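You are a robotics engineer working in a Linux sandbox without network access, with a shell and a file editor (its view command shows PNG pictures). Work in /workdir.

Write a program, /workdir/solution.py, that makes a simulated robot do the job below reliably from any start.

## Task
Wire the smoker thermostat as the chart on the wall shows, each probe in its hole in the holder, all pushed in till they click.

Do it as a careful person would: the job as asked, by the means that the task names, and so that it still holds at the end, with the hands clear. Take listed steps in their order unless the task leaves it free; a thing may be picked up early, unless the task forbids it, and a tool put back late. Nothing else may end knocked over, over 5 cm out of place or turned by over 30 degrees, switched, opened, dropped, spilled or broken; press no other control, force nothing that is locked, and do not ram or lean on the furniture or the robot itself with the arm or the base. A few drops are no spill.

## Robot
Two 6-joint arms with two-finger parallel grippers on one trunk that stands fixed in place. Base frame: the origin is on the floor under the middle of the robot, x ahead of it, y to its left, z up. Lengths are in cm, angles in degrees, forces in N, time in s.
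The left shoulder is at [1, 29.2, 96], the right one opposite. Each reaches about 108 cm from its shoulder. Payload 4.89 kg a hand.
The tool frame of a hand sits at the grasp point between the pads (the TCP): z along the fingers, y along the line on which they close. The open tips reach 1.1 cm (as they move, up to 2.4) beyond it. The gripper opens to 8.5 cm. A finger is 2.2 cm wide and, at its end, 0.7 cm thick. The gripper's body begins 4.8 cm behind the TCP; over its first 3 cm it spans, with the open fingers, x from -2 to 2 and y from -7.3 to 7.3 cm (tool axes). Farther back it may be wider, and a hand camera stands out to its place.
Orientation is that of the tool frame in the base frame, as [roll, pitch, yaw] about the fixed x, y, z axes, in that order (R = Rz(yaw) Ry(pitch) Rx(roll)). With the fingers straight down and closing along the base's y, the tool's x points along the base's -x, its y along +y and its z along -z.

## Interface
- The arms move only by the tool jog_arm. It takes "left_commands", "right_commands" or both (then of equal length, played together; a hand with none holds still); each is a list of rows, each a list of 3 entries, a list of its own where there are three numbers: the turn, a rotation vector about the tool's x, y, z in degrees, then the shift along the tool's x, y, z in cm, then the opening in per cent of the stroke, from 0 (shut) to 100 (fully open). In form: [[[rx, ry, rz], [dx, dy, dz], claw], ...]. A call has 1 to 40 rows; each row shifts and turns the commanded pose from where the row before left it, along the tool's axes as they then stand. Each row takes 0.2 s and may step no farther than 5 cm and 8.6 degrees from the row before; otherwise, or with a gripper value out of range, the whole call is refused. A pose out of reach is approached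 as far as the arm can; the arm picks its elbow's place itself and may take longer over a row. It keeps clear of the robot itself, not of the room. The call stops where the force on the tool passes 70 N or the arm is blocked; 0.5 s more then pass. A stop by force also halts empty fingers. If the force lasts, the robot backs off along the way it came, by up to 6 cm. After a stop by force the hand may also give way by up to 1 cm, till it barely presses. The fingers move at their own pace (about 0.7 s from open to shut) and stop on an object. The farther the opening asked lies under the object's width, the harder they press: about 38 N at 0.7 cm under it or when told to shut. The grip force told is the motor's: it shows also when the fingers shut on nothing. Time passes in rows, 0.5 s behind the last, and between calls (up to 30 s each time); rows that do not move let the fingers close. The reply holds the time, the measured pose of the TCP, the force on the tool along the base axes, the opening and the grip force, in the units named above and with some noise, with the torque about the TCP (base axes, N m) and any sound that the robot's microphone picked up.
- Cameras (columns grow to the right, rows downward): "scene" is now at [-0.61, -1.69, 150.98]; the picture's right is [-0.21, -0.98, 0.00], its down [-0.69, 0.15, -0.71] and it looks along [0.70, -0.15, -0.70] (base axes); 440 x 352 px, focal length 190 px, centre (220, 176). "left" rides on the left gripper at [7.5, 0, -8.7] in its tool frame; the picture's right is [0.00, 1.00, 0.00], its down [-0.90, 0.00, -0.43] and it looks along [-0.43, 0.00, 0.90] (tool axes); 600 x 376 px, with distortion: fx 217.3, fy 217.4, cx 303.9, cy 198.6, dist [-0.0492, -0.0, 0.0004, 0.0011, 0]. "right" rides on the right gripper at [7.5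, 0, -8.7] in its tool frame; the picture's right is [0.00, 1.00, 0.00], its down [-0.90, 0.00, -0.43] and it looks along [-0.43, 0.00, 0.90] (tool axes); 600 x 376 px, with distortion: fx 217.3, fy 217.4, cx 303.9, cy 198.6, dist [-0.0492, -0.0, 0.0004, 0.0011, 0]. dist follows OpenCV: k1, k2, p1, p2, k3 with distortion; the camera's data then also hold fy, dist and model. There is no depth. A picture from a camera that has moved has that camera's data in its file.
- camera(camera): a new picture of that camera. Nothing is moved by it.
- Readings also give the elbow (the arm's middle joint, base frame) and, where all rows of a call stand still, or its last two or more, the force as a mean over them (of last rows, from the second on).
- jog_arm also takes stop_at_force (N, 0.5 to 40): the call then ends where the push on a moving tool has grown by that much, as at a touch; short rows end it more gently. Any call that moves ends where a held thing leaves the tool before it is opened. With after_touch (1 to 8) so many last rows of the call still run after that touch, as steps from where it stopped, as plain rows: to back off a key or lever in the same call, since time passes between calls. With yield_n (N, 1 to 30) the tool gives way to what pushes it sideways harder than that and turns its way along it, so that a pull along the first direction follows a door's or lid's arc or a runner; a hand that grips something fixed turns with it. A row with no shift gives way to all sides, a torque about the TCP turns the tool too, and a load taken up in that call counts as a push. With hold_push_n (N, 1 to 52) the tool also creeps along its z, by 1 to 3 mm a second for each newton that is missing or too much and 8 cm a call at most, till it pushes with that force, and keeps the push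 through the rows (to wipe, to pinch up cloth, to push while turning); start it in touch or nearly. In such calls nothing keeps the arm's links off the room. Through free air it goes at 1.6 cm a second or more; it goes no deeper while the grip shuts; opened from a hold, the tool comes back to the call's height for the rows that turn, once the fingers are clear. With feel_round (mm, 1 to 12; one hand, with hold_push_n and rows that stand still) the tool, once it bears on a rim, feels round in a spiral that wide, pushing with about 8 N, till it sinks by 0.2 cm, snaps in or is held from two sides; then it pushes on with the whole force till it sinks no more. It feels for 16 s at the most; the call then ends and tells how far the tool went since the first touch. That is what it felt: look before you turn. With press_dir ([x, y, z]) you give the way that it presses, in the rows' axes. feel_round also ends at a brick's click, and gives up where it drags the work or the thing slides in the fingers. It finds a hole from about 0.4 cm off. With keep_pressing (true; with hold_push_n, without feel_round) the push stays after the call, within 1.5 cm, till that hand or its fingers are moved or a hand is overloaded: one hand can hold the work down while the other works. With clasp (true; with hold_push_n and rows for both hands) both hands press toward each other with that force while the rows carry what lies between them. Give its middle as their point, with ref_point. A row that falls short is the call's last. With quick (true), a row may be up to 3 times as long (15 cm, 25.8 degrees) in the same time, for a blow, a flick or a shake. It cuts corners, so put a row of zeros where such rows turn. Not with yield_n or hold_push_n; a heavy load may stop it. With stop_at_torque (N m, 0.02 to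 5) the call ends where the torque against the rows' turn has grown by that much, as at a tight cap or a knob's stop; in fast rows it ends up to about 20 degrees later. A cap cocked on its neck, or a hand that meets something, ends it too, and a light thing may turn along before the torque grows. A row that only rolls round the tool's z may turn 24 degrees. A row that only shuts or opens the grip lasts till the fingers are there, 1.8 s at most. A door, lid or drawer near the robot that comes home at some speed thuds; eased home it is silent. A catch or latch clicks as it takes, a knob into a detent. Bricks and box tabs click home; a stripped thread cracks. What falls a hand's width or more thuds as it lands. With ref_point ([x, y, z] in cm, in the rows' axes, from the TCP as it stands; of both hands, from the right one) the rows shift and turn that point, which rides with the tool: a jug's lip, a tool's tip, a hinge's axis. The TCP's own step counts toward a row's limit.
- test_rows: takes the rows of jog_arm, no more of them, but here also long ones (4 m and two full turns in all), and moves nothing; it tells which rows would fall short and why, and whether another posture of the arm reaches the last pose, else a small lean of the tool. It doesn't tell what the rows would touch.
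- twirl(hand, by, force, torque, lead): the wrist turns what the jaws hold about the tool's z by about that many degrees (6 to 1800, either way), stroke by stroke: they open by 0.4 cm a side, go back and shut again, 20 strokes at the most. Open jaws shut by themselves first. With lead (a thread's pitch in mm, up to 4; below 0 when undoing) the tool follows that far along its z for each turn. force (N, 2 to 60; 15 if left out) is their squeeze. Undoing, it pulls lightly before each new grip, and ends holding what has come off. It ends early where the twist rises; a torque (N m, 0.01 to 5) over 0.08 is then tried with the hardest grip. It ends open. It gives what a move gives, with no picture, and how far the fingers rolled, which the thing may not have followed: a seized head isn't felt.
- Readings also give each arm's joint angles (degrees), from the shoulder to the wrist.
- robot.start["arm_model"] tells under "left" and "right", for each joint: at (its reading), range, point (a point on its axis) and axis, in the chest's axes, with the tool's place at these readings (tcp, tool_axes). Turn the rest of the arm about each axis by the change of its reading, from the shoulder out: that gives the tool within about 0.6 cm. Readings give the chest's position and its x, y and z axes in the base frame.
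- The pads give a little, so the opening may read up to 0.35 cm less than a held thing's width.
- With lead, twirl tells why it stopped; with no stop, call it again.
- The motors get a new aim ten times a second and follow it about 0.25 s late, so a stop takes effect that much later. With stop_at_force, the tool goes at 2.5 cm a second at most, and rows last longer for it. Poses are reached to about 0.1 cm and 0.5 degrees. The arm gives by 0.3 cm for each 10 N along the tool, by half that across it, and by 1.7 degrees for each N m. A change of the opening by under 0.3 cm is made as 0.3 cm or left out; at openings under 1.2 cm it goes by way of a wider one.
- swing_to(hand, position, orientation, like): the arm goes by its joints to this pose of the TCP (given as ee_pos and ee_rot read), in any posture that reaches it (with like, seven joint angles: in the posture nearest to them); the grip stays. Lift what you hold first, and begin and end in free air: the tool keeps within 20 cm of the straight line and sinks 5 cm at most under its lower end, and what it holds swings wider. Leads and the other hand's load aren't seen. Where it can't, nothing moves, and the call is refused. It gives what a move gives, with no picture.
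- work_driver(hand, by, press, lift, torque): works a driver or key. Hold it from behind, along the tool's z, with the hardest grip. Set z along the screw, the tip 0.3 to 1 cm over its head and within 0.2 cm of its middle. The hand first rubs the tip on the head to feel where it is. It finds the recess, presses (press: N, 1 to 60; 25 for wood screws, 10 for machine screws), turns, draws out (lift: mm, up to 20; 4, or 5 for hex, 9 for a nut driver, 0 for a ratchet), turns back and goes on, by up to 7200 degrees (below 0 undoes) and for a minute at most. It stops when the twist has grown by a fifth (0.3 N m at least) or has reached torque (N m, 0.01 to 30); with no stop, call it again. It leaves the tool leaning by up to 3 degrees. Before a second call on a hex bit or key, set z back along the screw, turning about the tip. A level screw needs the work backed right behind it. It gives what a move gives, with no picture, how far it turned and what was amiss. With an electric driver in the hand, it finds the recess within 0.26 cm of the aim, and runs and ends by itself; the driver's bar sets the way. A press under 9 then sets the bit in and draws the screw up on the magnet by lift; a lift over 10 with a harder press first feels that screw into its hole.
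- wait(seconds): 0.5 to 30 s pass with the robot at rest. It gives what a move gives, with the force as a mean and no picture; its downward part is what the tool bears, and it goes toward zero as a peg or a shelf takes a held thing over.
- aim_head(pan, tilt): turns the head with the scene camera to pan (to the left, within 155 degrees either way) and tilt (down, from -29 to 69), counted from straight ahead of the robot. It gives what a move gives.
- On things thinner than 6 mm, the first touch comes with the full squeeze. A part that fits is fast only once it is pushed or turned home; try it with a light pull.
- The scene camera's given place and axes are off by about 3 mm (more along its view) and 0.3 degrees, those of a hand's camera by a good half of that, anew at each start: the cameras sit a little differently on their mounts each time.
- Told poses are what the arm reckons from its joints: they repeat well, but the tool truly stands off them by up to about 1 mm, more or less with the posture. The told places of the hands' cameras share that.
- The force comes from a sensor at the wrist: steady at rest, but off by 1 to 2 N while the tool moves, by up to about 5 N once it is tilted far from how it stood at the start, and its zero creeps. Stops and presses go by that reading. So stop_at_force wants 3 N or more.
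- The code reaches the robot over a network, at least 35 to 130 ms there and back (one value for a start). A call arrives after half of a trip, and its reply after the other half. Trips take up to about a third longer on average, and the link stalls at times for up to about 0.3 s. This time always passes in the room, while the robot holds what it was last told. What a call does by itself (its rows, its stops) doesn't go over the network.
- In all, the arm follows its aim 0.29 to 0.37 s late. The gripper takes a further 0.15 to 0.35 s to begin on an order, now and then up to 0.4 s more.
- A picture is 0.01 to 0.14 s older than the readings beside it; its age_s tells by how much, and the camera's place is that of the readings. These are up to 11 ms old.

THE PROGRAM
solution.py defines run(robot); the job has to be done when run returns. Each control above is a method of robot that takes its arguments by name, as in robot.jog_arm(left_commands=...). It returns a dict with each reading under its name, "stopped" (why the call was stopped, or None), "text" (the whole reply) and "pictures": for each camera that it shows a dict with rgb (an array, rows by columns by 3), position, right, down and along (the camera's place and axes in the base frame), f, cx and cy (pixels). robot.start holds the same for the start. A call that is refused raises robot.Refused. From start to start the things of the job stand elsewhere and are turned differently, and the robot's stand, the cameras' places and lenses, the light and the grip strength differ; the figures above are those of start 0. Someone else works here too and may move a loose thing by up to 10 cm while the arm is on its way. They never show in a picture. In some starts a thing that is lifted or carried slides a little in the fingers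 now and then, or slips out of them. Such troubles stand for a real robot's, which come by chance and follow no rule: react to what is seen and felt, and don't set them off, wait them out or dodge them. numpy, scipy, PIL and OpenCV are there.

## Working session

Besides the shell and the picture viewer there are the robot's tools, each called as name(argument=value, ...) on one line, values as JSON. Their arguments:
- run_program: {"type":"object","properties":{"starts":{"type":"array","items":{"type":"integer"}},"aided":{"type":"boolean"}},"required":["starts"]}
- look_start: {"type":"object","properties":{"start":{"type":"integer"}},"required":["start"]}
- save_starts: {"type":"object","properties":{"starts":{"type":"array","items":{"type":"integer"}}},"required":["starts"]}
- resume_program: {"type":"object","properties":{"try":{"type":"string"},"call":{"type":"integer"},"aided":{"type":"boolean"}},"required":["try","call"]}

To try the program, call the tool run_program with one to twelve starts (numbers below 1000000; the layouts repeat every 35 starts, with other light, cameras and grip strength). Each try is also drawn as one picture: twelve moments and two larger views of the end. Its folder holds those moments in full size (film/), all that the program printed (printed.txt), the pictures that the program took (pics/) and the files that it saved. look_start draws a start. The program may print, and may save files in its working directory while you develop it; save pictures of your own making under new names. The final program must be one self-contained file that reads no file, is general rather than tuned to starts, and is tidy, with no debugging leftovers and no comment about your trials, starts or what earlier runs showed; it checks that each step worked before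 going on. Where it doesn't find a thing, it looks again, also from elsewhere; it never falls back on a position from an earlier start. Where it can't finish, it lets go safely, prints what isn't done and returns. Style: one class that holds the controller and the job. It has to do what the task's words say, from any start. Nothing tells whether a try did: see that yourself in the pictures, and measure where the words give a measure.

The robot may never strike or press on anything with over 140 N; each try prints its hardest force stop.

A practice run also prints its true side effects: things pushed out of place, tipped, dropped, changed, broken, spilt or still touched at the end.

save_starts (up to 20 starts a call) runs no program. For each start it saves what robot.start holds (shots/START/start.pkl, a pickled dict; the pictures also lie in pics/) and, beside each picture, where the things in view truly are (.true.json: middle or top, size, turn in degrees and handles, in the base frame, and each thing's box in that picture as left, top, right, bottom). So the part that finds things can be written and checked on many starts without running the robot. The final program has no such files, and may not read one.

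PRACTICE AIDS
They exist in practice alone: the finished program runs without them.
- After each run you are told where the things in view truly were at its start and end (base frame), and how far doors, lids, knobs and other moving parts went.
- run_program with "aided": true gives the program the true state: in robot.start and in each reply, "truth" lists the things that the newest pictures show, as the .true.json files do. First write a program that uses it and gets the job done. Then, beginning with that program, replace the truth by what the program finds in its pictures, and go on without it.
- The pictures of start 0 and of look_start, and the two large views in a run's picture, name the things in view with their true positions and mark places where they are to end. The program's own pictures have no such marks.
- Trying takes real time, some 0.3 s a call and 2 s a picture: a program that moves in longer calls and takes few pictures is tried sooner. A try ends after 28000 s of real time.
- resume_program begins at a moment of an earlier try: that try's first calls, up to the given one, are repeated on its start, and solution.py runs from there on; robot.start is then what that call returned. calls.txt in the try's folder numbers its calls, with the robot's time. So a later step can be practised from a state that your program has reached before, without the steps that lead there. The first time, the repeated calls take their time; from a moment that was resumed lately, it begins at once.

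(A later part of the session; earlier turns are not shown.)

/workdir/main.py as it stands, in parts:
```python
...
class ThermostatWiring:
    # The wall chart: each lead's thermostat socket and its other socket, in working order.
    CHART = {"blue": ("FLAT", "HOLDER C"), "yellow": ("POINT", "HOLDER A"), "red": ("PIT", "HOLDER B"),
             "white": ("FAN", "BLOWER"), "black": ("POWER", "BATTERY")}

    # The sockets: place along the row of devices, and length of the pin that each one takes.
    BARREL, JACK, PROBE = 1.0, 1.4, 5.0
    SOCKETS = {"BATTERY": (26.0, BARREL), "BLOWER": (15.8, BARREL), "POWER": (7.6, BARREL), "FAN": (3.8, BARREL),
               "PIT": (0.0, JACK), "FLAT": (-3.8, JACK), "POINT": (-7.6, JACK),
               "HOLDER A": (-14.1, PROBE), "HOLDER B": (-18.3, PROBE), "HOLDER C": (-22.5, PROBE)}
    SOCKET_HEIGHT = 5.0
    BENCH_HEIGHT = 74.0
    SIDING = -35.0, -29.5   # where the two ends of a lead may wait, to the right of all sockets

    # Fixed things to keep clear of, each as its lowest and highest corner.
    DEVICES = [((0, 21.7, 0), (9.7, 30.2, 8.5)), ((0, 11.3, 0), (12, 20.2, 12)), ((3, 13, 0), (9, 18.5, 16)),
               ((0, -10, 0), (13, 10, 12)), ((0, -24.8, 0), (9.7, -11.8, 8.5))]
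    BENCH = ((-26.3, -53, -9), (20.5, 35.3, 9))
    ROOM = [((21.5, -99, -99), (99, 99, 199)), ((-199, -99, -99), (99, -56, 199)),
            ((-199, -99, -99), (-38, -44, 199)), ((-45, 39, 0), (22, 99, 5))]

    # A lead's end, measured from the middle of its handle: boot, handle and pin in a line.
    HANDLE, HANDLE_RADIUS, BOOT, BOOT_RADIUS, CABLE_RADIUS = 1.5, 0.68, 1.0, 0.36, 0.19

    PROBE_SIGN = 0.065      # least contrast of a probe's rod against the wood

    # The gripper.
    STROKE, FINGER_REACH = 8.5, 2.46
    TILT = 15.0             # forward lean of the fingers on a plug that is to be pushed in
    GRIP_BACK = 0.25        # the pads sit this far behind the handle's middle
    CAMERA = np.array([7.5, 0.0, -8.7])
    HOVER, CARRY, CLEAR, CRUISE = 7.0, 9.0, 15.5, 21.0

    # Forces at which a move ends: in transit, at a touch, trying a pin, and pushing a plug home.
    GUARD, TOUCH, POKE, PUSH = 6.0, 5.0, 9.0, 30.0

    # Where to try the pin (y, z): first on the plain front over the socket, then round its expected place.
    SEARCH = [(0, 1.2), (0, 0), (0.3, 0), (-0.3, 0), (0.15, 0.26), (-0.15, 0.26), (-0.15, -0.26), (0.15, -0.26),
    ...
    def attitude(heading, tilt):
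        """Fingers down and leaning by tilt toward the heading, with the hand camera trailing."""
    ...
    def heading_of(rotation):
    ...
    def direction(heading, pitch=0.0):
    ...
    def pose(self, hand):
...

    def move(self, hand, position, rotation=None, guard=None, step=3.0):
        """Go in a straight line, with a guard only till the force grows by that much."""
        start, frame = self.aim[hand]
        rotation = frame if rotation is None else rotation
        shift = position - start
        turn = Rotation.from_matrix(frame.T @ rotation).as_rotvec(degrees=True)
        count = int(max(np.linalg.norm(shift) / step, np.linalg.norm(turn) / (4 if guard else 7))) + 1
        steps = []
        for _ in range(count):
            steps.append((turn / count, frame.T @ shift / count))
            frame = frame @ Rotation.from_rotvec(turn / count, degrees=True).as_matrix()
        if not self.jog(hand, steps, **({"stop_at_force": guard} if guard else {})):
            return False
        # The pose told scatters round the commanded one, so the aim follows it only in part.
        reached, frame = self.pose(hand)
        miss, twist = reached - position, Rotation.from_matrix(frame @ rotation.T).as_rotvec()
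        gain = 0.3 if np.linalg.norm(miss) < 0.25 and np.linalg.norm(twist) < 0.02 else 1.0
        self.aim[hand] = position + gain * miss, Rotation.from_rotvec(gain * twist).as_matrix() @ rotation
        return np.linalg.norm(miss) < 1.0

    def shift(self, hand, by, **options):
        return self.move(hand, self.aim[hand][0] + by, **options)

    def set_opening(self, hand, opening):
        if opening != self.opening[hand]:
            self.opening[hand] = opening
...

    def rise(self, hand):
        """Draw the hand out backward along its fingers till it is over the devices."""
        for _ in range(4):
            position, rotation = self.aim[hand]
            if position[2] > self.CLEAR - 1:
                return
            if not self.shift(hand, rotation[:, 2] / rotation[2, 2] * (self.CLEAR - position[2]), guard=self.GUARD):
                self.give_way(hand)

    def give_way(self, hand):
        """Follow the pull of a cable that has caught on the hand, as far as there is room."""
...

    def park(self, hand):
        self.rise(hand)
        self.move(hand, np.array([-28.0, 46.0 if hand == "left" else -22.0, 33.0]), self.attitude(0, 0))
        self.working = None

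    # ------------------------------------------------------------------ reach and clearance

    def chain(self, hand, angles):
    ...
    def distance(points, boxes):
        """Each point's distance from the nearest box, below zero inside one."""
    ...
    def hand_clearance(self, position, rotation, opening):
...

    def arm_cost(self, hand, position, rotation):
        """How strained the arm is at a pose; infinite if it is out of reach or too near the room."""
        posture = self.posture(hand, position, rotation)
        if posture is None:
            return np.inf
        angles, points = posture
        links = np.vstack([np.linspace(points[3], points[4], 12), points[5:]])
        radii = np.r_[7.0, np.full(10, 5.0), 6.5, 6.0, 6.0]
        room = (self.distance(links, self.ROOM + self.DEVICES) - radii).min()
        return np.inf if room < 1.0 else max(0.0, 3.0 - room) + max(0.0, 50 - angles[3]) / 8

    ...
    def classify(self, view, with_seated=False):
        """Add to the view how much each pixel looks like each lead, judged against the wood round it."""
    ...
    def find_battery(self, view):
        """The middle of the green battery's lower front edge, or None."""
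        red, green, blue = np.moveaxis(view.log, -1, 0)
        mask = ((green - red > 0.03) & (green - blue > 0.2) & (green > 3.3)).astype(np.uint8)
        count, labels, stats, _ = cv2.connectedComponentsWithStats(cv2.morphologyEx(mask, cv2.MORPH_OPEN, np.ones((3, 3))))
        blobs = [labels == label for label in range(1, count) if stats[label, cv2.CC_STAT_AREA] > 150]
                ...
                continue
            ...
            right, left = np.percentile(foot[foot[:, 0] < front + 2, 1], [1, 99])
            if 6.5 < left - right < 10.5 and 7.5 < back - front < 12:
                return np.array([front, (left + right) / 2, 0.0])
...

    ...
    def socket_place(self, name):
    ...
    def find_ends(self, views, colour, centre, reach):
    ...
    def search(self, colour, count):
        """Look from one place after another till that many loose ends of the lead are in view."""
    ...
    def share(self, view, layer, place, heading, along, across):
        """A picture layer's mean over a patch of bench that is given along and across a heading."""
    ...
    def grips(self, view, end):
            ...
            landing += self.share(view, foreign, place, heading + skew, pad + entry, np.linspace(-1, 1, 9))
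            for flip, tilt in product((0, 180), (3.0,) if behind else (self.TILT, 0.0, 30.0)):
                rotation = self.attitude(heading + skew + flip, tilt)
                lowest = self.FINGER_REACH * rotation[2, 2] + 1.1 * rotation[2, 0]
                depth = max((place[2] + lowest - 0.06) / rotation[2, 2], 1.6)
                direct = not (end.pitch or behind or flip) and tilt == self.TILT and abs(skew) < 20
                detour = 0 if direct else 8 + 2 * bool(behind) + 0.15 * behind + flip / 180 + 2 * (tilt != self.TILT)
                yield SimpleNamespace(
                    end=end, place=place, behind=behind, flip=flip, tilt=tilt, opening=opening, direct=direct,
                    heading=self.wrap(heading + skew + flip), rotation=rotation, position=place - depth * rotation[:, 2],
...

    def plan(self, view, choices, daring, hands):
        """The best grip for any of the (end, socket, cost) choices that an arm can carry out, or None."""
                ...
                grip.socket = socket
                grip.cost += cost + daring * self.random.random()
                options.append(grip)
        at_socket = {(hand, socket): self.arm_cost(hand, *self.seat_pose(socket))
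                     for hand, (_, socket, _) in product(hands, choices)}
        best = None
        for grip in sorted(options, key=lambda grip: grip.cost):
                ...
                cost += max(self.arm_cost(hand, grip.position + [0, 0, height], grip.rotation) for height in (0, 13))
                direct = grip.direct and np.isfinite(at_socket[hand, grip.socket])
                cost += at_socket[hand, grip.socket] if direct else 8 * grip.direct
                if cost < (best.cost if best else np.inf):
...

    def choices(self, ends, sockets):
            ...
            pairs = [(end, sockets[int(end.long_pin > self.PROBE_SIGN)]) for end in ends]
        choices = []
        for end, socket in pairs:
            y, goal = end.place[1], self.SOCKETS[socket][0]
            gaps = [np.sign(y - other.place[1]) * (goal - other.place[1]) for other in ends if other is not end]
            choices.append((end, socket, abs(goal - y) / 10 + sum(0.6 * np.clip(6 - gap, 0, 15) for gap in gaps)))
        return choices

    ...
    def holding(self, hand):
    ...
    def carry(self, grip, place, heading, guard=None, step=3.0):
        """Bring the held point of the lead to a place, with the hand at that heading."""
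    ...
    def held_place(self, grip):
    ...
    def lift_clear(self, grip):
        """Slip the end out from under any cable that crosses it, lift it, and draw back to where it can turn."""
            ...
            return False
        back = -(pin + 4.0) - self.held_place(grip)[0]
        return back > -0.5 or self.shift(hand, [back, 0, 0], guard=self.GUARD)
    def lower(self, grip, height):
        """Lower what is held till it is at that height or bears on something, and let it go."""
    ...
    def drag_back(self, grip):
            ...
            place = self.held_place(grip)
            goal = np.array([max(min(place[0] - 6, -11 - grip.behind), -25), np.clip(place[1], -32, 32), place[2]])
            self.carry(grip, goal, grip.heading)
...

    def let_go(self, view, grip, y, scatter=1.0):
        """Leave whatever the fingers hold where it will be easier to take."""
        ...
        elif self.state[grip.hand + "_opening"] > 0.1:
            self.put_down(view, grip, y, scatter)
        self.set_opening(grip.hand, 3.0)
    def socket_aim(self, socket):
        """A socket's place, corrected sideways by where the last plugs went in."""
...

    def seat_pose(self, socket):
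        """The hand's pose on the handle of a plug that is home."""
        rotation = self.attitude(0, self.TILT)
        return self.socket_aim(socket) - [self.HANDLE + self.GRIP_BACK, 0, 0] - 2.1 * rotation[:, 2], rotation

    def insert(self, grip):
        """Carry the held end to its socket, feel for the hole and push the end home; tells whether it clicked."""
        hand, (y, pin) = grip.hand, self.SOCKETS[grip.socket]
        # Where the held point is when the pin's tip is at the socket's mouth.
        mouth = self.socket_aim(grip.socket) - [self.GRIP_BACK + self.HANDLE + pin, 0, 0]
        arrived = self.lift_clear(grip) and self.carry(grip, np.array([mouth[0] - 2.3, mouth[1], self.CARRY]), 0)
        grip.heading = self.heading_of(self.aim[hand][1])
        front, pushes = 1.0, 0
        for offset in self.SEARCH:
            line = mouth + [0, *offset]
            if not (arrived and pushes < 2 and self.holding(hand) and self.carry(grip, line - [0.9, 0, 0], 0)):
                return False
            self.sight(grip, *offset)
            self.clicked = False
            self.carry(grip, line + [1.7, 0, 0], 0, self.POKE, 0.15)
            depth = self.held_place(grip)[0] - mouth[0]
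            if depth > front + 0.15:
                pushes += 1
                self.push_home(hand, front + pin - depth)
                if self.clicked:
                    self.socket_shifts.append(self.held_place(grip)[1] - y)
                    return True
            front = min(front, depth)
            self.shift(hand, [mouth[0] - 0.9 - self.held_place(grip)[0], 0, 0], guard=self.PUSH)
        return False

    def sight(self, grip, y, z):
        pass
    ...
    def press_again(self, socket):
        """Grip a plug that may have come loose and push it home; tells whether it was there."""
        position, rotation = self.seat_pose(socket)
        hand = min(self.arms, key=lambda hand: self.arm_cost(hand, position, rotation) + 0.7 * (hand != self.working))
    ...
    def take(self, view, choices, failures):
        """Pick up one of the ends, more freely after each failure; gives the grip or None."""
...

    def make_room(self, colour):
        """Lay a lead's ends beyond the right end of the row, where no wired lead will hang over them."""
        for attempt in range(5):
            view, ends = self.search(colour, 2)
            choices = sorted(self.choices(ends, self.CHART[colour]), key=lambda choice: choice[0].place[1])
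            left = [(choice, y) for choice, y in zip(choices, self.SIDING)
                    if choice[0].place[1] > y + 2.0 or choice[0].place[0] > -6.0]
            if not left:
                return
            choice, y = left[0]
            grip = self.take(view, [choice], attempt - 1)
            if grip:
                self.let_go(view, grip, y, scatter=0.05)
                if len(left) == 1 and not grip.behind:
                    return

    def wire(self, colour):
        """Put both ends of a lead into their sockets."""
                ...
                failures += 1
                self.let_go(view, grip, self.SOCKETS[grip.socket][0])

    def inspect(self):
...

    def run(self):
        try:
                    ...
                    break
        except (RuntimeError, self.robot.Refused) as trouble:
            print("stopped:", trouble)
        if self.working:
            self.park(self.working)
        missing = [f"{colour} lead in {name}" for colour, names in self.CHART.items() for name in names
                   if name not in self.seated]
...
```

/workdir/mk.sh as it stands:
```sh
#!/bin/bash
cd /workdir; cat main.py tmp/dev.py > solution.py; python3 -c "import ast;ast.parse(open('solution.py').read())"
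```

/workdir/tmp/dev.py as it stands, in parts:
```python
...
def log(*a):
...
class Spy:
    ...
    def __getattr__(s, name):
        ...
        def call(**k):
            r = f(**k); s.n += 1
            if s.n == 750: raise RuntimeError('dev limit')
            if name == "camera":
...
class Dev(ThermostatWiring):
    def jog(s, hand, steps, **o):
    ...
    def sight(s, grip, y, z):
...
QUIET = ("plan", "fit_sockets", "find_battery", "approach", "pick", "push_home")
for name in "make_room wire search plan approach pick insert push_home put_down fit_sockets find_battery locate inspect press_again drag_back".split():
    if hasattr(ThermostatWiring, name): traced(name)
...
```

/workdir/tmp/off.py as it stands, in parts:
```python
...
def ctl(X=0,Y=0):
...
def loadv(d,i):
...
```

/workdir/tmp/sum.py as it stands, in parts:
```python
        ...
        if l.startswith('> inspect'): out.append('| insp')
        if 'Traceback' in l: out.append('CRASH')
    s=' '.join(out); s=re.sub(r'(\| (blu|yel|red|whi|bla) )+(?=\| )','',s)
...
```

```bash
cd /workdir && f(){ echo "== $1"; awk -v a=$2 -v b=$3 '{if(match($0,/#[0-9]+/)) n=substr($0,RSTART+1,RLENGTH-1)+0; if(n>=a&&n<=b) print}' runs/$1/log.txt | cut -c1-170; }; f 013_start17 108 124;  f 013_start17 151 163; f 013_start17 176 192; grep -h "push_home" -B3 runs/013_start9/log.txt | grep "g30" | cut -c1-150 | head -12
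```

```text
== 013_start17
   . #108 t215 r n3 g6.0 p[-4.47 -3.77 15.59] h0 F[-0.7 -0.5 -0.4] op2.48  
   . #109 t217 r n5 g- p[-12.02 -13.13  21.  ] h-0 F[0.1 0.2 0.1] op2.48  
  look v022 #110 right [-12.02 -13.13  21.  ]
  found end[blue [-13.97 -11.9    0.68] h-47 p0 m0.88 pin0.06] true pin5.0 err[-0.06 -0.42 -0.02] dh-1 tilt90
< search #110 (view, (end[blue [-13.97 -11.9    0.68] h-47 p0 m0.88 pin0.06]))
< plan #110 grip[right blue->HOLDER C at [-14.14 -11.72   0.68] h-47 skew0 t15 en0.0 cov? flip0 behind0.0 op3.0 direct1 cost1.2]
   . #111 t220 r n3 g- p[ -5.75 -11.88  19.94] h-0 F[0.  0.1 0.2] op2.48  
  look v023 #112 right [ -5.75 -11.88  19.94]
  found end[blue [-13.95 -11.94   0.68] h-48 p0 m0.82 pin0.07] true pin5.0 err[-0.04 -0.46 -0.02] dh-2 tilt90
< plan #112 grip[right blue->HOLDER C at [-14.12 -11.76   0.68] h-48 skew0 t15 en0.0 cov? flip0 behind0.0 op3.0 direct1 cost0.0]
   . #113 t222 r n1 g- p[ -5.74 -11.89  19.95] h-0 F[-0.3 -0.3  0.1] op3.00  
   . #114 t224 r n7 g- p[-14.46 -11.36  15.45] h-48 F[-0.4  0.  -0.2] op2.96  
   . #115 t227 r n2 g5.0 p[-14.42 -11.35   9.72] h-48 F[-0.7 -0.3  0. ] op2.96  
  look v024 #116 right [-14.42 -11.35   9.72]
  found end[blue [-14.01 -11.76   0.68] h-48 p0 m0.90 pin0.22] true pin5.0 err[-0.1  -0.28 -0.02] dh-2 tilt90
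< approach #116 grip[right blue->HOLDER C at [-14.15 -11.67   0.68] h-48 skew0 t15 en0.0 covFalse flip0 behind0.0 op3.0 direct1 cost0.0]
   . #117 t229 r n1 g5.0 p[-14.52 -11.22   8.2 ] h-48 F[ 0.  -0.3 -0.1] op2.96  
   . #118 t231 r n2 g5.0 p[-14.51 -11.24   4.23] h-48 F[-0.1 -0.5  0.3] op2.96  
   . #119 t234 r n7 g5.0 p[-14.54 -11.22   2.74] h-48 F[-0.1 -0.3 -0.3] op2.96  
   . #120 t235 r n1 g- p[-14.54 -11.22   2.75] h-48 F[ 0.  -0.4  0. ] op1.41  
< pick #120 True
> insert #120 grip[right blue->HOLDER C at [-14.15 -11.67   0.68] h-48 skew0 t15 en0.0 covFalse flip0 behind0.0 op3.0 direct1 cost0.0]
   . #121 t239 r n3 g6.0 p[-14.52 -11.26  11.07] h-48 F[-0.5  0.2 -0.6] op1.41  
   . #122 t244 r n13 g6.0 p[ -9.61 -22.24  10.97] h0 F[-0.9  0.5  0.1] op1.41  
   . #123 t246 r n2 g6.0 p[ -8.24 -22.28   8.21] h-0 F[-0.8 -0.3  0.2] op1.41  
  look v025 #124 right [ -8.24 -22.28   8.21]
  inhand HOLDER C off [-0.13  0.05  0.06] h 0.0 tilt 90
== 013_start17
   . #151 t289 r n1 g6.0 p[ -8.22 -22.83   7.08] h-0 F[-1.2 -0.6 -0.1] op1.41  
   . #152 t292 r n18 g9.0 p[ -7.17 -22.86   7.09] h0 F[-1.1 -0.2  0.2] op1.41 STOP stopped in row 11 (right hand): the force on the tool change 
   . #153 t293 r n12 g15.0 p[ -7.04 -22.84   7.02] h0 F[-0.4 -0.4 -0.5] op1.41 STOP stopped in row 4 (right hand): the force on the tool changed 
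   . #154 t302 r n40 g30.0 p[ -1.95 -22.87   6.83] h0 F[-21.7  -0.1   1.2] op1.41  
   . #155 t302 r n1 g- p[ -1.99 -22.87   6.82] h0 F[-8.3  0.3 -0.6] op1.41  
< push_home #155 None
   . #156 t306 r n3 g30.0 p[ -7.98 -22.88   6.91] h0 F[-0.1 -0.4  1.1] op1.36  
   . #157 t307 r n1 g6.0 p[ -8.25 -22.38   7.54] h0 F[-0.8 -0.3  0.2] op1.36  
   . #158 t311 r n18 g9.0 p[ -5.69 -22.26   7.5 ] h0 F[-0.8 -0.9  0.7] op1.36  
   . #159 t313 r n7 g15.0 p[ -3.69 -22.31   7.57] h0 F[-0.7 -0.6  0.2] op1.36  
   . #160 t317 r n17 g30.0 p[ -1.78 -22.28   7.42] h0 F[-20.6   0.8   2.6] op1.36  
   . #161 t318 r n1 g- p[ -1.8  -22.27   7.4 ] h0 F[-5.4  0.  -0.4] op1.36  
< push_home #161 None
   . #162 t322 r n3 g30.0 p[ -8.1  -22.28   7.42] h0 F[-0.6 -0.3  0. ] op1.36  
< insert #162 False
> put_down #162 view grip[right blue->HOLDER C at [-14.15 -11.67   0.68] h0 skew48 t15 en0.0 covFalse flip0 behind0.0 op3.0 direct1 cost0.0] -22.5 1.0
   . #163 t324 r n2 g6.0 p[ -8.2  -22.29  11.11] h0 F[-0.5 -0.5  0.2] op1.36  
== 013_start17
   . #176 t349 r n1 g5.0 p[ -9.3  -15.72   8.23] h48 F[-1.  -0.6  1.1] op2.96  
   . #177 t352 r n2 g5.0 p[ -9.38 -15.63   4.24] h48 F[-0.6 -0.5  0.8] op2.96  
   . #178 t354 r n7 g5.0 p[ -9.35 -15.66   2.69] h48 F[-0.6 -0.4  0.6] op2.96  
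   . #179 t355 r n1 g- p[ -9.35 -15.66   2.69] h48 F[-0.5 -0.4  0.7] op1.41  
< pick #179 True
> insert #179 grip[right blue->HOLDER C at [ -8.97 -15.26   0.68] h48 skew0 t15 en0.0 covFalse flip0 behind0.0 op3.0 direct1 cost0.0]
   . #180 t359 r n3 g6.0 p[ -9.38 -15.6   11.  ] h48 F[-0.9  0.  -0.3] op1.41  
   . #181 t363 r n13 g6.0 p[ -9.61 -22.35  10.98] h-0 F[-0.8 -0.1  0.4] op1.41  
   . #182 t364 r n2 g6.0 p[ -8.21 -22.34   8.18] h-0 F[-0.7 -0.4  0.3] op1.41  
  look v029 #183 right [ -8.21 -22.34   8.18]
  inhand HOLDER C off [0.17 0.1  0.03] h 0.0 tilt 90
   . #184 t367 r n18 g9.0 p[ -7.6  -22.31   8.16] h-0 F[-1.9 -0.2 -0.3] op1.41 STOP stopped in row 8 (right hand): the force on the tool changed 
   . #185 t368 r n1 g30.0 p[ -8.15 -22.36   8.15] h-0 F[-1.1 -0.2  0.4] op1.41  
   . #186 t369 r n1 g6.0 p[ -8.26 -22.34   7.01] h-0 F[-0.8 -0.3 -0.2] op1.41  
   . #187 t373 r n18 g9.0 p[ -5.67 -22.3    7.02] h0 F[-4.1  1.9  0.9] op1.41  
   . #188 t375 r n6 g15.0 p[ -4.07 -22.24   7.01] h0 F[-7.   2.2  1.1] op1.41  
   . #189 t379 r n18 g30.0 p[ -2.16 -22.23   7.04] h0 F[-31.1   1.9   6.6] op1.41  snap
   . #190 t380 r n1 g- p[ -2.2  -22.23   6.99] h0 F[-3.8  2.1  2.3] op1.41  
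< push_home #190 None
< insert #190 True
   . #191 t382 r n1 g- p[ -2.2  -22.23   7.  ] h0 F[-0.6 -0.5  0.7] op2.48  
< wire #191 None
> wire #191 yellow
> search #191 yellow 2
   . #192 t386 r n3 g6.0 p[ -4.33 -22.36  15.42] h0 F[-0.7 -0.6  0.3] op2.48  
   . #78 t158 r n12 g30.0 p[-2.08 -3.73  7.  ] h0 F[-26.8  -1.2   4.8] op1.40  snap
   . #103 t211 r n20 g30.0 p[ -2.35 -22.36   7.04] h0 F[-25.8   4.3   4.6] op1.35  snap
   . #127 t266 r n12 g30.0 p[-1.73 -7.53  7.18] h0 F[-20.4  -1.8   6.4] op1.40  
   . #132 t277 r n11 g30.0 p[-1.73 -7.05  6.93] h0 F[-0.6 -0.3  0.1] op0.00 STOP stopped in row 11 (right hand): the held thing left the tool 
   . #156 t327 r n12 g30.0 p[-2.13 -7.5   6.92] h-0 F[-26.5  -0.9   3.9] op1.35  snap
   . #181 t383 r n19 g30.0 p[ -1.74 -13.93   7.01] h0 F[-27.1   0.    5. ] op1.40  snap
   . #205 t431 r n12 g30.0 p[-2.2   0.11  6.97] h0 F[-24.9  -4.1   3.9] op1.40  snap
   . #232 t488 r n19 g30.0 p[ -2.2  -18.14   7.2 ] h0 F[-19.1  -0.3   3. ] op1.40  snap
   . #256 t541 r n13 g30.0 p[-2.12  3.93  6.98] h-0 F[-27.5  -5.5   6.3] op1.40  snap
   . #280 t591 r n13 g30.0 p[-2.1  15.92  6.91] h-0 F[-27.4  -6.5   2.7] op1.40  snap
   . #305 t648 l n12 g30.0 p[-2.03 26.14  6.97] h-0 F[ 0.2 -1.4  0. ] op1.35 STOP stopped in row 12 (left hand): the force on the tool changed snap
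   . #328 t701 l n13 g30.0 p[-1.84  7.7   7.03] h-0 F[-25.5   5.5   2.6] op1.40  snap
```

```bash
cd /workdir && cp main.py tmp/main_v3.py && cat > tmp/ed1.py <<'EOF'
import re
s=open('/workdir/main.py').read()
def rep(a,b,n=1):
    global s
    assert s.count(a)==n,(s.count(a),a)
    s=s.replace(a,b)
def method(name,new):
    global s
    m=re.search(r'(    @staticmethod\n)?    def '+name+r'\(.*?(?=\n    def |\n    @static|\n    # ----|\n\ndef )',s,re.S); assert m,name
    s=s[:m.start()]+new.strip('\n')+'\n'+s[m.end():]

rep('''    CHART = {"blue": ("FLAT", "HOLDER C"), "yellow": ("POINT", "HOLDER A"), "red": ("PIT", "HOLDER B"),''',
    '''    CHART = {"blue": ("FLAT", "HOLDER C"), "red": ("PIT", "HOLDER B"), "yellow": ("POINT", "HOLDER A"),''')
rep('''    SIDING = -35.0, -29.5   # where the two ends of a lead may wait, to the right of all sockets
''','''
    # Where the two ends of a lead may wait, to the right of all sockets, as (x, y, heading).
    SIDING = (-8.0, -32.0, -20.0), (-7.5, -26.5, -10.0)
''')
rep('''    ROOM = [((21.5, -99, -99), (99, 99, 199)), ((-199, -99, -99), (99, -56, 199)),
            ((-199, -99, -99), (-38, -44, 199)), ((-45, 39, 0), (22, 99, 5))]
''','''    DOORWAY = [((-199, -99, -99), (99, -56, 199)), ((-199, -99, -99), (-38, -44, 199))]
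    ROOM = DOORWAY + [((21.5, -99, -99), (99, 99, 199)), ((-45, 39, 0), (22, 99, 5))]

    # The arm's thickness at twelve places from the elbow to the wrist and at the last two joints.
    ARM_RADII = np.array([7.0, *[5.2] * 8, 7.6, 8.2, 8.2, 6.0, 6.0])
    ARM_MARGIN = 1.0
''')
rep('''    TILT = 15.0             # forward lean of the fingers on a plug that is to be pushed in
''','''    TILTS = 15.0, 8.0       # forward leans of the fingers with which a plug can be pushed in
''')
method('move','''
    def move(self, hand, position, rotation=None, guard=None, step=3.0):
        """Go straight, swerving only to keep the arm off the door frame; a guard ends it at that force."""
        start, frame = self.aim[hand]
        rotation = frame if rotation is None else rotation
        turn = Rotation.from_matrix(frame.T @ rotation).as_rotvec(degrees=True)
        count = int(max(np.linalg.norm(position - start) / step, np.linalg.norm(turn) / (4 if guard else 7))) + 1
        steps, last, swerve = [], start, np.zeros(3)
        for point in np.linspace(start, position, count + 1)[1:]:
            turned = frame @ Rotation.from_rotvec(turn / count, degrees=True).as_matrix()
            posture = self.posture(hand, point + swerve, turned)
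            if posture:
                lack = self.ARM_MARGIN - self.arm_clearance(posture[1], self.DOORWAY)
                swerve[1] = max(0.0, swerve[1] + np.clip(1.3 * lack, -1.5, 1.5))
            steps.append((turn / count, frame.T @ (point + swerve - last)))
            last, frame = point + swerve, turned
        if not self.jog(hand, steps, **({"stop_at_force": guard} if guard else {})):
            return False
        # The pose told scatters round the commanded one, so the aim follows it only in part.
        reached, frame = self.pose(hand)
        miss, twist = reached - position, Rotation.from_matrix(frame @ rotation.T).as_rotvec()
        gain = 0.3 if np.linalg.norm(miss) < 0.25 and np.linalg.norm(twist) < 0.02 else 1.0
        self.aim[hand] = position + gain * miss, Rotation.from_rotvec(gain * twist).as_matrix() @ rotation
        return np.linalg.norm(miss) < 1.0 + swerve[1]
''')
method('rise','''
    def rise(self, hand):
        """Take the hand up, and a little away from the devices, till it is over them."""
        for _ in range(4):
            x, _, z = self.aim[hand][0]
            if z > self.CLEAR - 1:
                return
            if not self.shift(hand, [np.clip(-4.5 - x, -2, 0), 0, self.CLEAR - z], guard=self.GUARD):
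                self.give_way(hand)
''')
method('park','''
    def park(self, hand):
        self.rise(hand)
        place = np.array([50.0, 32.0, 107.0] if hand == "left" else [42.0, -32.0, 109.0])
        self.move(hand, (place - self.origin) @ self.axes, self.attitude(0, 0))
        self.working = None
''')
method('arm_cost','''
    def arm_clearance(self, joints, boxes):
        links = np.vstack([np.linspace(joints[3], joints[4], 12), joints[5:]])
        return (self.distance(links, boxes) - self.ARM_RADII).min()

    def arm_cost(self, hand, position, rotation):
        """How strained the arm is at a pose; infinite if it is out of reach or too near the room."""
        posture = self.posture(hand, position, rotation)
        room = self.arm_clearance(posture[1], self.ROOM + self.DEVICES) if posture else 0.0
        if room < self.ARM_MARGIN + 0.3:
            return np.inf
        return max(0.0, 3.0 - room) + max(0.0, 50 - posture[0][3]) / 8
''')
rep("6.5 < left - right < 10.5 and 7.5 < back - front < 12","6.0 < left - right < 11 and 5.0 < back - front < 13")
rep('''(3.0,) if behind else (self.TILT, 0.0, 30.0)):''','''(3.0,) if behind else (*self.TILTS, 0.0, -12.0, 30.0)):''')
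rep('''+ 1.1 * rotation[2, 0]''','''- 1.1 * abs(rotation[2, 0])''')
rep('''and tilt == self.TILT and abs(skew) < 20''','''and tilt in self.TILTS and abs(skew) < 20''')
rep('''0.15 * behind + flip / 180 + 2 * (tilt != self.TILT)
''','''0.15 * behind + flip / 180
                detour += abs(tilt - self.TILTS[0]) / 12
''')
rep('''        at_socket = {(hand, socket): self.arm_cost(hand, *self.seat_pose(socket))
                     for hand, (_, socket, _) in product(hands, choices)}
''','''        at_socket = {(hand, socket, tilt): self.arm_cost(hand, *self.seat_pose(socket, tilt))
                     for hand, (_, socket, _), tilt in product(hands, choices, self.TILTS)}
''')
rep('''np.isfinite(at_socket[hand, grip.socket])''','''np.isfinite(at_socket[hand, grip.socket, grip.tilt])''')
rep('''cost += at_socket[hand, grip.socket] if''','''cost += at_socket[hand, grip.socket, grip.tilt] if''')
rep('''            y, goal = end.place[1], self.SOCKETS[socket][0]
            gaps = [np.sign(y - other.place[1]) * (goal - other.place[1]) for other in ends if other is not end]
            choices.append((end, socket, abs(goal - y) / 10 + sum(0.6 * np.clip(6 - gap, 0, 15) for gap in gaps)))
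''','''            y, goal, gap = end.place[1], self.SOCKETS[socket][0], np.inf
            for other, other_socket in pairs:
                if other is not end:
                    tip = other.place + (self.HANDLE + self.SOCKETS[other_socket][1]) * self.direction(other.heading)
                    gap = np.min(np.sign(y - other.place[1]) * (goal - np.array([other.place[1], tip[1]])))
            choices.append((end, socket, abs(goal - y) / 10 + 1.5 * np.clip(6 - gap, 0, 15)))
''')
rep('''        choices = []
        for end, socket in pairs:''','''        choices, pairs = [], list(pairs)
        for end, socket in pairs:''')
rep('''grip.cost += cost + daring * self.random.random()''','''grip.cost += cost / (1 + daring) + daring * self.random.random()''')
rep('''back = -(pin + 4.0) - self.held_place(grip)[0]''','''back = -(pin + 2.8) - self.held_place(grip)[0]''')
rep('''max(min(place[0] - 6, -11 - grip.behind), -25)''','''max(min(place[0] - 5, -5 - self.SOCKETS[grip.socket][1] - grip.behind), -25)''')
method('put_down','''
    def put_down(self, view, grip, wish, scatter):
        """Lay the held end on a free patch of bench near the wished (x, y, heading), where it is easy to take."""
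        hand, pin = grip.hand, self.SOCKETS[grip.socket][1]
        heading = np.copysign(max(100.0, abs(grip.heading)), grip.heading) if grip.flip else wish[2]
        rotations = self.attitude(heading, grip.tilt), self.attitude(heading, self.TILTS[1])
        tether = [self.socket_place(name) for name in self.seated & set(self.CHART[grip.end.colour])]
        along, across, spots = np.arange(-3, pin + 2, 0.3), np.arange(-3, 3, 0.3), []
        for dx, dy in product(np.arange(-12, 7, 2.0), np.arange(-30, 31, 1.5)):
            x, y, _ = spot = np.array([wish[0] + dx, wish[1] + dy, self.HANDLE_RADIUS])
            if -22 < x < -pin - 2.5 and -36 < y < 33 and all(np.linalg.norm(spot - socket) < 25 for socket in tether):
                crowd = self.share(view, view.clutter, spot, heading + grip.flip, along, across)
                spots.append((scatter * (60 * crowd + self.random.random()) + np.hypot(dx, dy) / 5, spot))
        for _, spot in sorted(spots, key=lambda spot: spot[0]):
            poses = [(spot - rotation @ grip.held, rotation) for rotation in rotations]
            if all(self.hand_clearance(*pose, 3.0) > 1 and self.arm_cost(hand, *pose) < 3 for pose in poses):
                if not (self.lift_clear(grip) and self.carry(grip, np.array([*spot[:2], self.CARRY]), heading)):
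                    self.give_way(hand)
                break
        self.lower(grip, self.HANDLE_RADIUS + 0.05)
''')
rep('''    def let_go(self, view, grip, y, scatter=1.0):''','''    def let_go(self, view, grip, wish, scatter):''')
rep('''self.put_down(view, grip, y, scatter)''','''self.put_down(view, grip, wish, scatter)''')
rep('''    def seat_pose(self, socket):''','''    def seat_pose(self, socket, tilt):''')
rep('''rotation = self.attitude(0, self.TILT)''','''rotation = self.attitude(0, tilt)''')
rep('''position, rotation = self.seat_pose(socket)''','''position, rotation = self.seat_pose(socket, self.TILTS[0])''')
method('insert','''
    def insert(self, grip):
        """Carry the held end to its socket, feel for the hole and push the end home; tells whether it clicked."""
        hand, (y, pin) = grip.hand, self.SOCKETS[grip.socket]
        # Where the held point is when the pin's tip is at the socket's mouth.
        mouth = self.socket_aim(grip.socket) - [self.GRIP_BACK + self.HANDLE + pin, 0, 0]
        arrived = self.lift_clear(grip) and self.carry(grip, np.array([mouth[0] - 2.3, mouth[1], self.CARRY]), 0)
        grip.heading = self.heading_of(self.aim[hand][1])
        front = 1.0
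        for offset in self.SEARCH:
            line = mouth + [0, *offset]
            if not (arrived and self.holding(hand) and self.carry(grip, line - [0.9, 0, 0], 0)):
                return False
            self.sight(grip, *offset)
            self.clicked = False
            self.carry(grip, line + [1.7, 0, 0], 0, self.POKE, 0.15)
            depth = self.held_place(grip)[0] - mouth[0]
            if depth > front + 0.15:
                if self.push_home(hand, front + pin - depth) or self.push_from_behind(hand):
                    self.socket_shifts.append(self.held_place(grip)[1] - y)
                    return True
                self.shift(hand, [mouth[0] - 2.0 - self.held_place(grip)[0], 0, 0], guard=self.PUSH)
                return False
            front = min(front, depth)
            self.shift(hand, [mouth[0] - 0.9 - self.held_place(grip)[0], 0, 0], guard=self.PUSH)
        return False
''')
method('push_home','''
    def push_force(self, hand):
        return -(np.array(self.state[hand + "_contact_force"]) @ self.axes)[0]

    def push_home(self, hand, way):
        """Push the plug on by the way that is left and firmly against its seat; tells whether it clicked."""
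        seat = self.pose(hand)[0][0] + way
        if way > 2.0:
            self.shift(hand, [way - 1.4, 0, 0], guard=self.PUSH / 2, step=0.3)
        self.shift(hand, [seat + 1.2 - self.pose(hand)[0][0], 0, 0], guard=self.PUSH, step=0.15)
        for _ in range(2):
            if not (self.clicked or self.state["stopped"]) and self.push_force(hand) < self.PUSH - 2:
                self.shift(hand, [0.3, 0, 0], step=0.15)
        if self.push_force(hand) > 6:
            self.shift(hand, [-0.03 * (self.push_force(hand) - 4), 0, 0])
        return self.clicked

    def push_from_behind(self, hand):
        """Push once more with a grip farther back, in case the fingers slid up to the device's front."""
        self.set_opening(hand, 2.5)
        self.shift(hand, [-1.0, 0, 0], guard=self.GUARD)
        self.set_opening(hand, 0.0)
        return self.holding(hand) and self.push_home(hand, 0.3)
''')
method('make_room','''
    def make_room(self, colour):
        """Lay a lead's ends beyond the right end of the row, where no wired lead will hang over them."""
        for rank, wish in enumerate(self.SIDING):
            for failures in range(3):
                view, ends = self.search(colour, 2)
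                choices = sorted(self.choices(ends, self.CHART[colour]), key=lambda choice: choice[0].place[1])
                if len(choices) < 2 or choices[1][0].place[1] < self.SIDING[1][1] + 2:
                    return
                if choices[rank][0].place[1] < wish[1] + 2:
                    break
                grip = self.take(view, [choices[rank]], failures)
                if grip:
                    self.let_go(view, grip, wish, scatter=0.05)
                    if not grip.behind:
                        break
''')
rep('''                self.let_go(view, grip, self.SOCKETS[grip.socket][0])
''','''                y, pin = self.SOCKETS[grip.socket]
                self.let_go(view, grip, (-10 - pin / 2, y, 0.0), scatter=1.0)
''')
rep('''        except (RuntimeError, self.robot.Refused) as trouble:
            print("stopped:", trouble)
        if self.working:
            self.park(self.working)
''','''        except (RuntimeError, ValueError, self.robot.Refused) as trouble:
            print("stopped:", trouble)
        if self.working:
            self.withdraw(self.working)
''')
rep('''    def run(self):''','''    def withdraw(self, hand):
        """Set down anything that the hand still holds and take the hand away."""
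        if not self.opening[hand]:
            self.shift(hand, [0, 0, 2.8 - self.pose(hand)[0][2]], guard=self.TOUCH, step=0.3)
            self.set_opening(hand, 3.0)
        self.park(hand)

    def run(self):''')
open('/workdir/main.py','w').write(s)

d=open('/workdir/tmp/dev.py').read()
d=d.replace('''            if s.n == 750''','''            for line in str(r.get("text", "")).split("\\n"):
                if "leant" in line: log("   LEAN", f"#{s.n}", line)
            if s.n == 750''').replace("press_again drag_back","press_again drag_back push_from_behind")
open('/workdir/tmp/dev.py','w').write(d)
d=open('/workdir/tmp/sum.py').read()
d=d.replace("        if 'Traceback' in l","        if 'LEAN' in l: out.append('LEAN'+l.split()[1])\n        if l.startswith('< push_from_behind'): out.append('behind'+l.split()[2]+l.split()[3][0])\n        if 'left the tool' in l: out.append('SLIP'+l.split()[1])\n        if 'Traceback' in l")
d=d.replace("skew(-?\\d+).* en","skew(-?\\d+) t(?:-?\\d+) en")
open('/workdir/tmp/sum.py','w').write(d)
EOF
python3 tmp/ed1.py && cat > tmp/feas4.py <<'EOF'
import sys; sys.path[:0]=['/workdir/tmp']
from off import *
def room(c,p,h,t):
    R=c.attitude(h,t); o=[]
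    for z in (0,13):
        po=c.posture('right',np.array(p)-2.1*R[:,2]+[0,0,z],R); o.append(c.arm_clearance(po[1],c.ROOM) if po else np.nan)
    return min(o)
if __name__=='__main__':
  for X,Y in ((88.2,-14),(78.2,-14),(83.2,-19),(78.2,-24),(88.2,-24)):
    c=ctl(X,Y)
    for h,t in ((-20,15),(-20,8),(0,8),(-20,0),(-40,8)):
        print(X,Y,'h',h,'t',t,' '.join(f"x{x} {np.round([room(c,[x,y,0.68],h,t) for y in (-26.5,-30.5,-32,-33.5)],1)}" for x in (-8,-10,-12)))
    for hand,p in (('right',[42,-32,109]),('left',[50,32,107])):
        po=c.posture(hand,np.array(p)-c.origin,c.attitude(0,0)); print(hand,c.arm_clearance(po[1],c.ROOM),po[0])
EOF
python3 tmp/feas4.py
```

```text
88.2 -14 h -20 t 15 x-8 [ 3.8  1.1  0.1 -0.8] x-10 [ 2.9 -0.  -1.  -2.1] x-12 [ 2.3 -0.7 -1.7 -2.8]
88.2 -14 h -20 t 8 x-8 [4.6 2.  1.  0.1] x-10 [ 3.4  0.8 -0.1 -0.8] x-12 [ 2.4 -0.4 -1.4 -2.3]
88.2 -14 h 0 t 8 x-8 [ 3.7  1.2  0.2 -0.8] x-10 [ 2.4 -0.1 -0.9 -1.6] x-12 [ 1.4 -1.4 -2.3 -3.2]
88.2 -14 h -20 t 0 x-8 [ 4.2  1.7  0.8 -0.2] x-10 [ 4.   1.4  0.5 -0.5] x-12 [ 3.3  1.   0.2 -0.8]
88.2 -14 h -40 t 8 x-8 [5.5 2.8 1.9 0.9] x-10 [4.5 1.9 1.  0.2] x-12 [ 3.4  0.6 -0.3 -1.3]
right 6.119244122850251 [ -5.53 -19.59   0.   113.75  94.16  90.    -5.5 ]
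left 36.203165313837715 [ -4.45  -7.42   0.   107.64 100.21  90.    -4.47]
78.2 -14 h -20 t 15 x-8 [ 4.2  1.5  0.6 -0.3] x-10 [ 3.3  0.5 -0.5 -1.5] x-12 [ 2.6 -0.2 -1.2 -2.2]
78.2 -14 h -20 t 8 x-8 [5.  2.7 1.9 1. ] x-10 [ 3.8  1.3  0.4 -0.4] x-12 [ 2.8  0.1 -0.9 -1.8]
78.2 -14 h 0 t 8 x-8 [4.1 1.9 1.1 0.2] x-10 [ 2.9  0.4 -0.4 -1.2] x-12 [ 1.9 -0.8 -1.8 -2.7]
78.2 -14 h -20 t 0 x-8 [4.9 2.6 1.7 0.9] x-10 [4.6 2.3 1.4 0.5] x-12 [3.7 1.5 0.7 0. ]
78.2 -14 h -40 t 8 x-8 [5.7 3.6 2.7 1.8] x-10 [4.9 2.3 1.5 0.6] x-12 [ 3.8  1.1  0.2 -0.7]
right 6.119244122850251 [ -5.53 -19.59   0.   113.75  94.16  90.    -5.5 ]
left 36.203165313837715 [ -4.45  -7.42   0.   107.64 100.21  90.    -4.47]
83.2 -19 h -20 t 15 x-8 [4.8 2.1 1.1 0.1] x-10 [ 4.1  1.3  0.3 -0.8] x-12 [ 3.3  0.3 -0.8 -1.8]
83.2 -19 h -20 t 8 x-8 [5.4 2.9 2.1 1.3] x-10 [ 4.4  1.7  0.8 -0.1] x-12 [ 3.6  0.8 -0.2 -1.2]
83.2 -19 h 0 t 8 x-8 [4.5 2.1 1.2 0.5] x-10 [ 3.4  0.8 -0.1 -1. ] x-12 [ 2.7 -0.1 -1.1 -2.1]
83.2 -19 h -20 t 0 x-8 [6.4 4.  3.1 2.2] x-10 [5.4 3.1 2.4 1.7] x-12 [4.2 1.7 0.9 0.1]
83.2 -19 h -40 t 8 x-8 [6.4 4.  3.1 2.3] x-10 [5.4 2.8 1.8 0.9] x-12 [ 4.6  1.8  0.8 -0.2]
right 11.119244122850251 [ -5.53 -19.59   0.   113.75  94.16  90.    -5.5 ]
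left 36.203165313837715 [ -4.45  -7.42   0.   107.64 100.21  90.    -4.47]
78.2 -24 h -20 t 15 x-8 [6.  3.3 2.4 1.5] x-10 [5.2 2.4 1.4 0.4] x-12 [ 4.6  1.7  0.7 -0.4]
78.2 -24 h -20 t 8 x-8 [6.6 4.  3.1 2.3] x-10 [5.7 3.1 2.2 1.2] x-12 [4.8 2.  1.1 0.1]
78.2 -24 h 0 t 8 x-8 [5.6 3.2 2.3 1.4] x-10 [4.7 2.2 1.3 0.3] x-12 [ 3.8  1.1  0.1 -0.8]
78.2 -24 h -20 t 0 x-8 [7.6 5.4 4.6 4. ] x-10 [6.4 4.  3.2 2.5] x-12 [5.5 2.9 2.  1.2]
78.2 -24 h -40 t 8 x-8 [7.6 5.  4.1 3.3] x-10 [6.7 4.1 3.1 2.2] x-12 [5.7 3.1 2.1 1.2]
right 16.11924412285025 [ -5.53 -19.59   0.   113.75  94.16  90.    -5.5 ]
left 36.203165313837715 [ -4.45  -7.42   0.   107.64 100.21  90.    -4.47]
88.2 -24 h -20 t 15 x-8 [5.5 2.7 1.6 0.6] x-10 [ 4.6  1.7  0.7 -0.4] x-12 [ 3.9  0.9 -0.2 -1.3]
88.2 -24 h -20 t 8 x-8 [5.9 3.3 2.3 1.5] x-10 [5.  2.3 1.3 0.3] x-12 [ 4.2  1.4  0.4 -0.6]
88.2 -24 h 0 t 8 x-8 [4.9 2.4 1.5 0.6] x-10 [ 4.1  1.3  0.3 -0.6] x-12 [ 3.2  0.4 -0.5 -1.5]
88.2 -24 h -20 t 0 x-8 [7.  4.8 4.  3.1] x-10 [5.7 3.3 2.5 1.8] x-12 [4.7 2.1 1.2 0.3]
88.2 -24 h -40 t 8 x-8 [6.9 4.3 3.4 2.5] x-10 [6.  3.3 2.3 1.3] x-12 [5.2 2.5 1.5 0.4]
right 16.11924412285025 [ -5.53 -19.59   0.   113.75  94.16  90.    -5.5 ]
left 36.203165313837715 [ -4.45  -7.42   0.   107.64 100.21  90.    -4.47]
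```

```bash
cd /workdir && cat > tmp/edl.py <<'EOF'
import re
s=open('/workdir/main.py').read()
def rep(a,b,n=1):
    global s
    assert s.count(a)==n,(s.count(a),a)
    s=s.replace(a,b)
def method(name,new):
    global s
    m=re.search(r'(    @staticmethod\n)?    def '+name+r'\(.*?(?=\n    def |\n    @static|\n    # ----|\n\ndef )',s,re.S); assert m,name
    s=s[:m.start()]+new.strip('\n')+'\n'+s[m.end():]
def save(): open('/workdir/main.py','w').write(s)
EOF
cat > tmp/ed2.py <<'EOF'
from edl import *
rep("SIDING = (-8.0, -32.0, -20.0), (-7.5, -26.5, -10.0)","SIDING = (-5.5, -31.5, -25.0), (-6.5, -26.5, -10.0)")
rep('''            x, y, _ = spot = np.array([wish[0] + dx, wish[1] + dy, self.HANDLE_RADIUS])
            if -22 < x < -pin - 2.5 and -36 < y < 33 and all(np.linalg.norm(spot - socket) < 25 for socket in tether):
''','''            x, y, _ = spot = np.array([wish[0] + dx, wish[1] + dy, self.HANDLE_RADIUS])
            tip = spot + (self.HANDLE + pin) * self.direction(heading + grip.flip)
            if (-22 < x < -4 and -36 < y < 33 and self.distance(tip[None], self.DEVICES) > 2.5
                    and all(np.linalg.norm(spot - socket) < 25 for socket in tether)):
''')
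save()
EOF
cd tmp && python3 ed2.py && cd .. && ./mk.sh && python3 -m pyflakes main.py; python3 - <<'EOF'
import sys,time; sys.path[:0]=['/workdir/tmp']
from off import *
c,v=loadv('013_start0',21); c.classify(v)
for col in ('blue','red','yellow'):
    E=c.find_ends([v],col,np.array([-12,-13]),34); t=time.time()
    ch=c.choices(E,c.CHART[col]); print([(e.place,s,round(k,1)) for e,s,k in ch]); g=c.plan(v,ch,0,list(c.arms)); print(g.socket,g.tilt,g.direct,g.behind,g.cost,time.time()-t)
EOF
```

```text
[(array([-8.52, -9.33,  0.68]), 'FLAT', np.float64(0.6)), (array([-12.53, -12.83,   0.68]), 'HOLDER C', np.float64(1.0))]
FLAT 15.0 True 0.0 1.661137116329856 0.13967108726501465
[(array([-13.78,   5.83,   0.68]), 'PIT', np.float64(15.2)), (array([-12.53,   0.64,   0.68]), 'HOLDER B', np.float64(1.9))]
HOLDER B 15.0 True 0.0 2.59581490774357 0.09340667724609375
[(array([ -4.77, -26.09,   0.68]), 'POINT', np.float64(1.8)), (array([-11.78, -26.6 ,   0.68]), 'HOLDER A', np.float64(23.8))]
POINT 15.0 True 0.0 3.1609322005642477 0.14000606536865234
python3.13: No module named pyflakes
```

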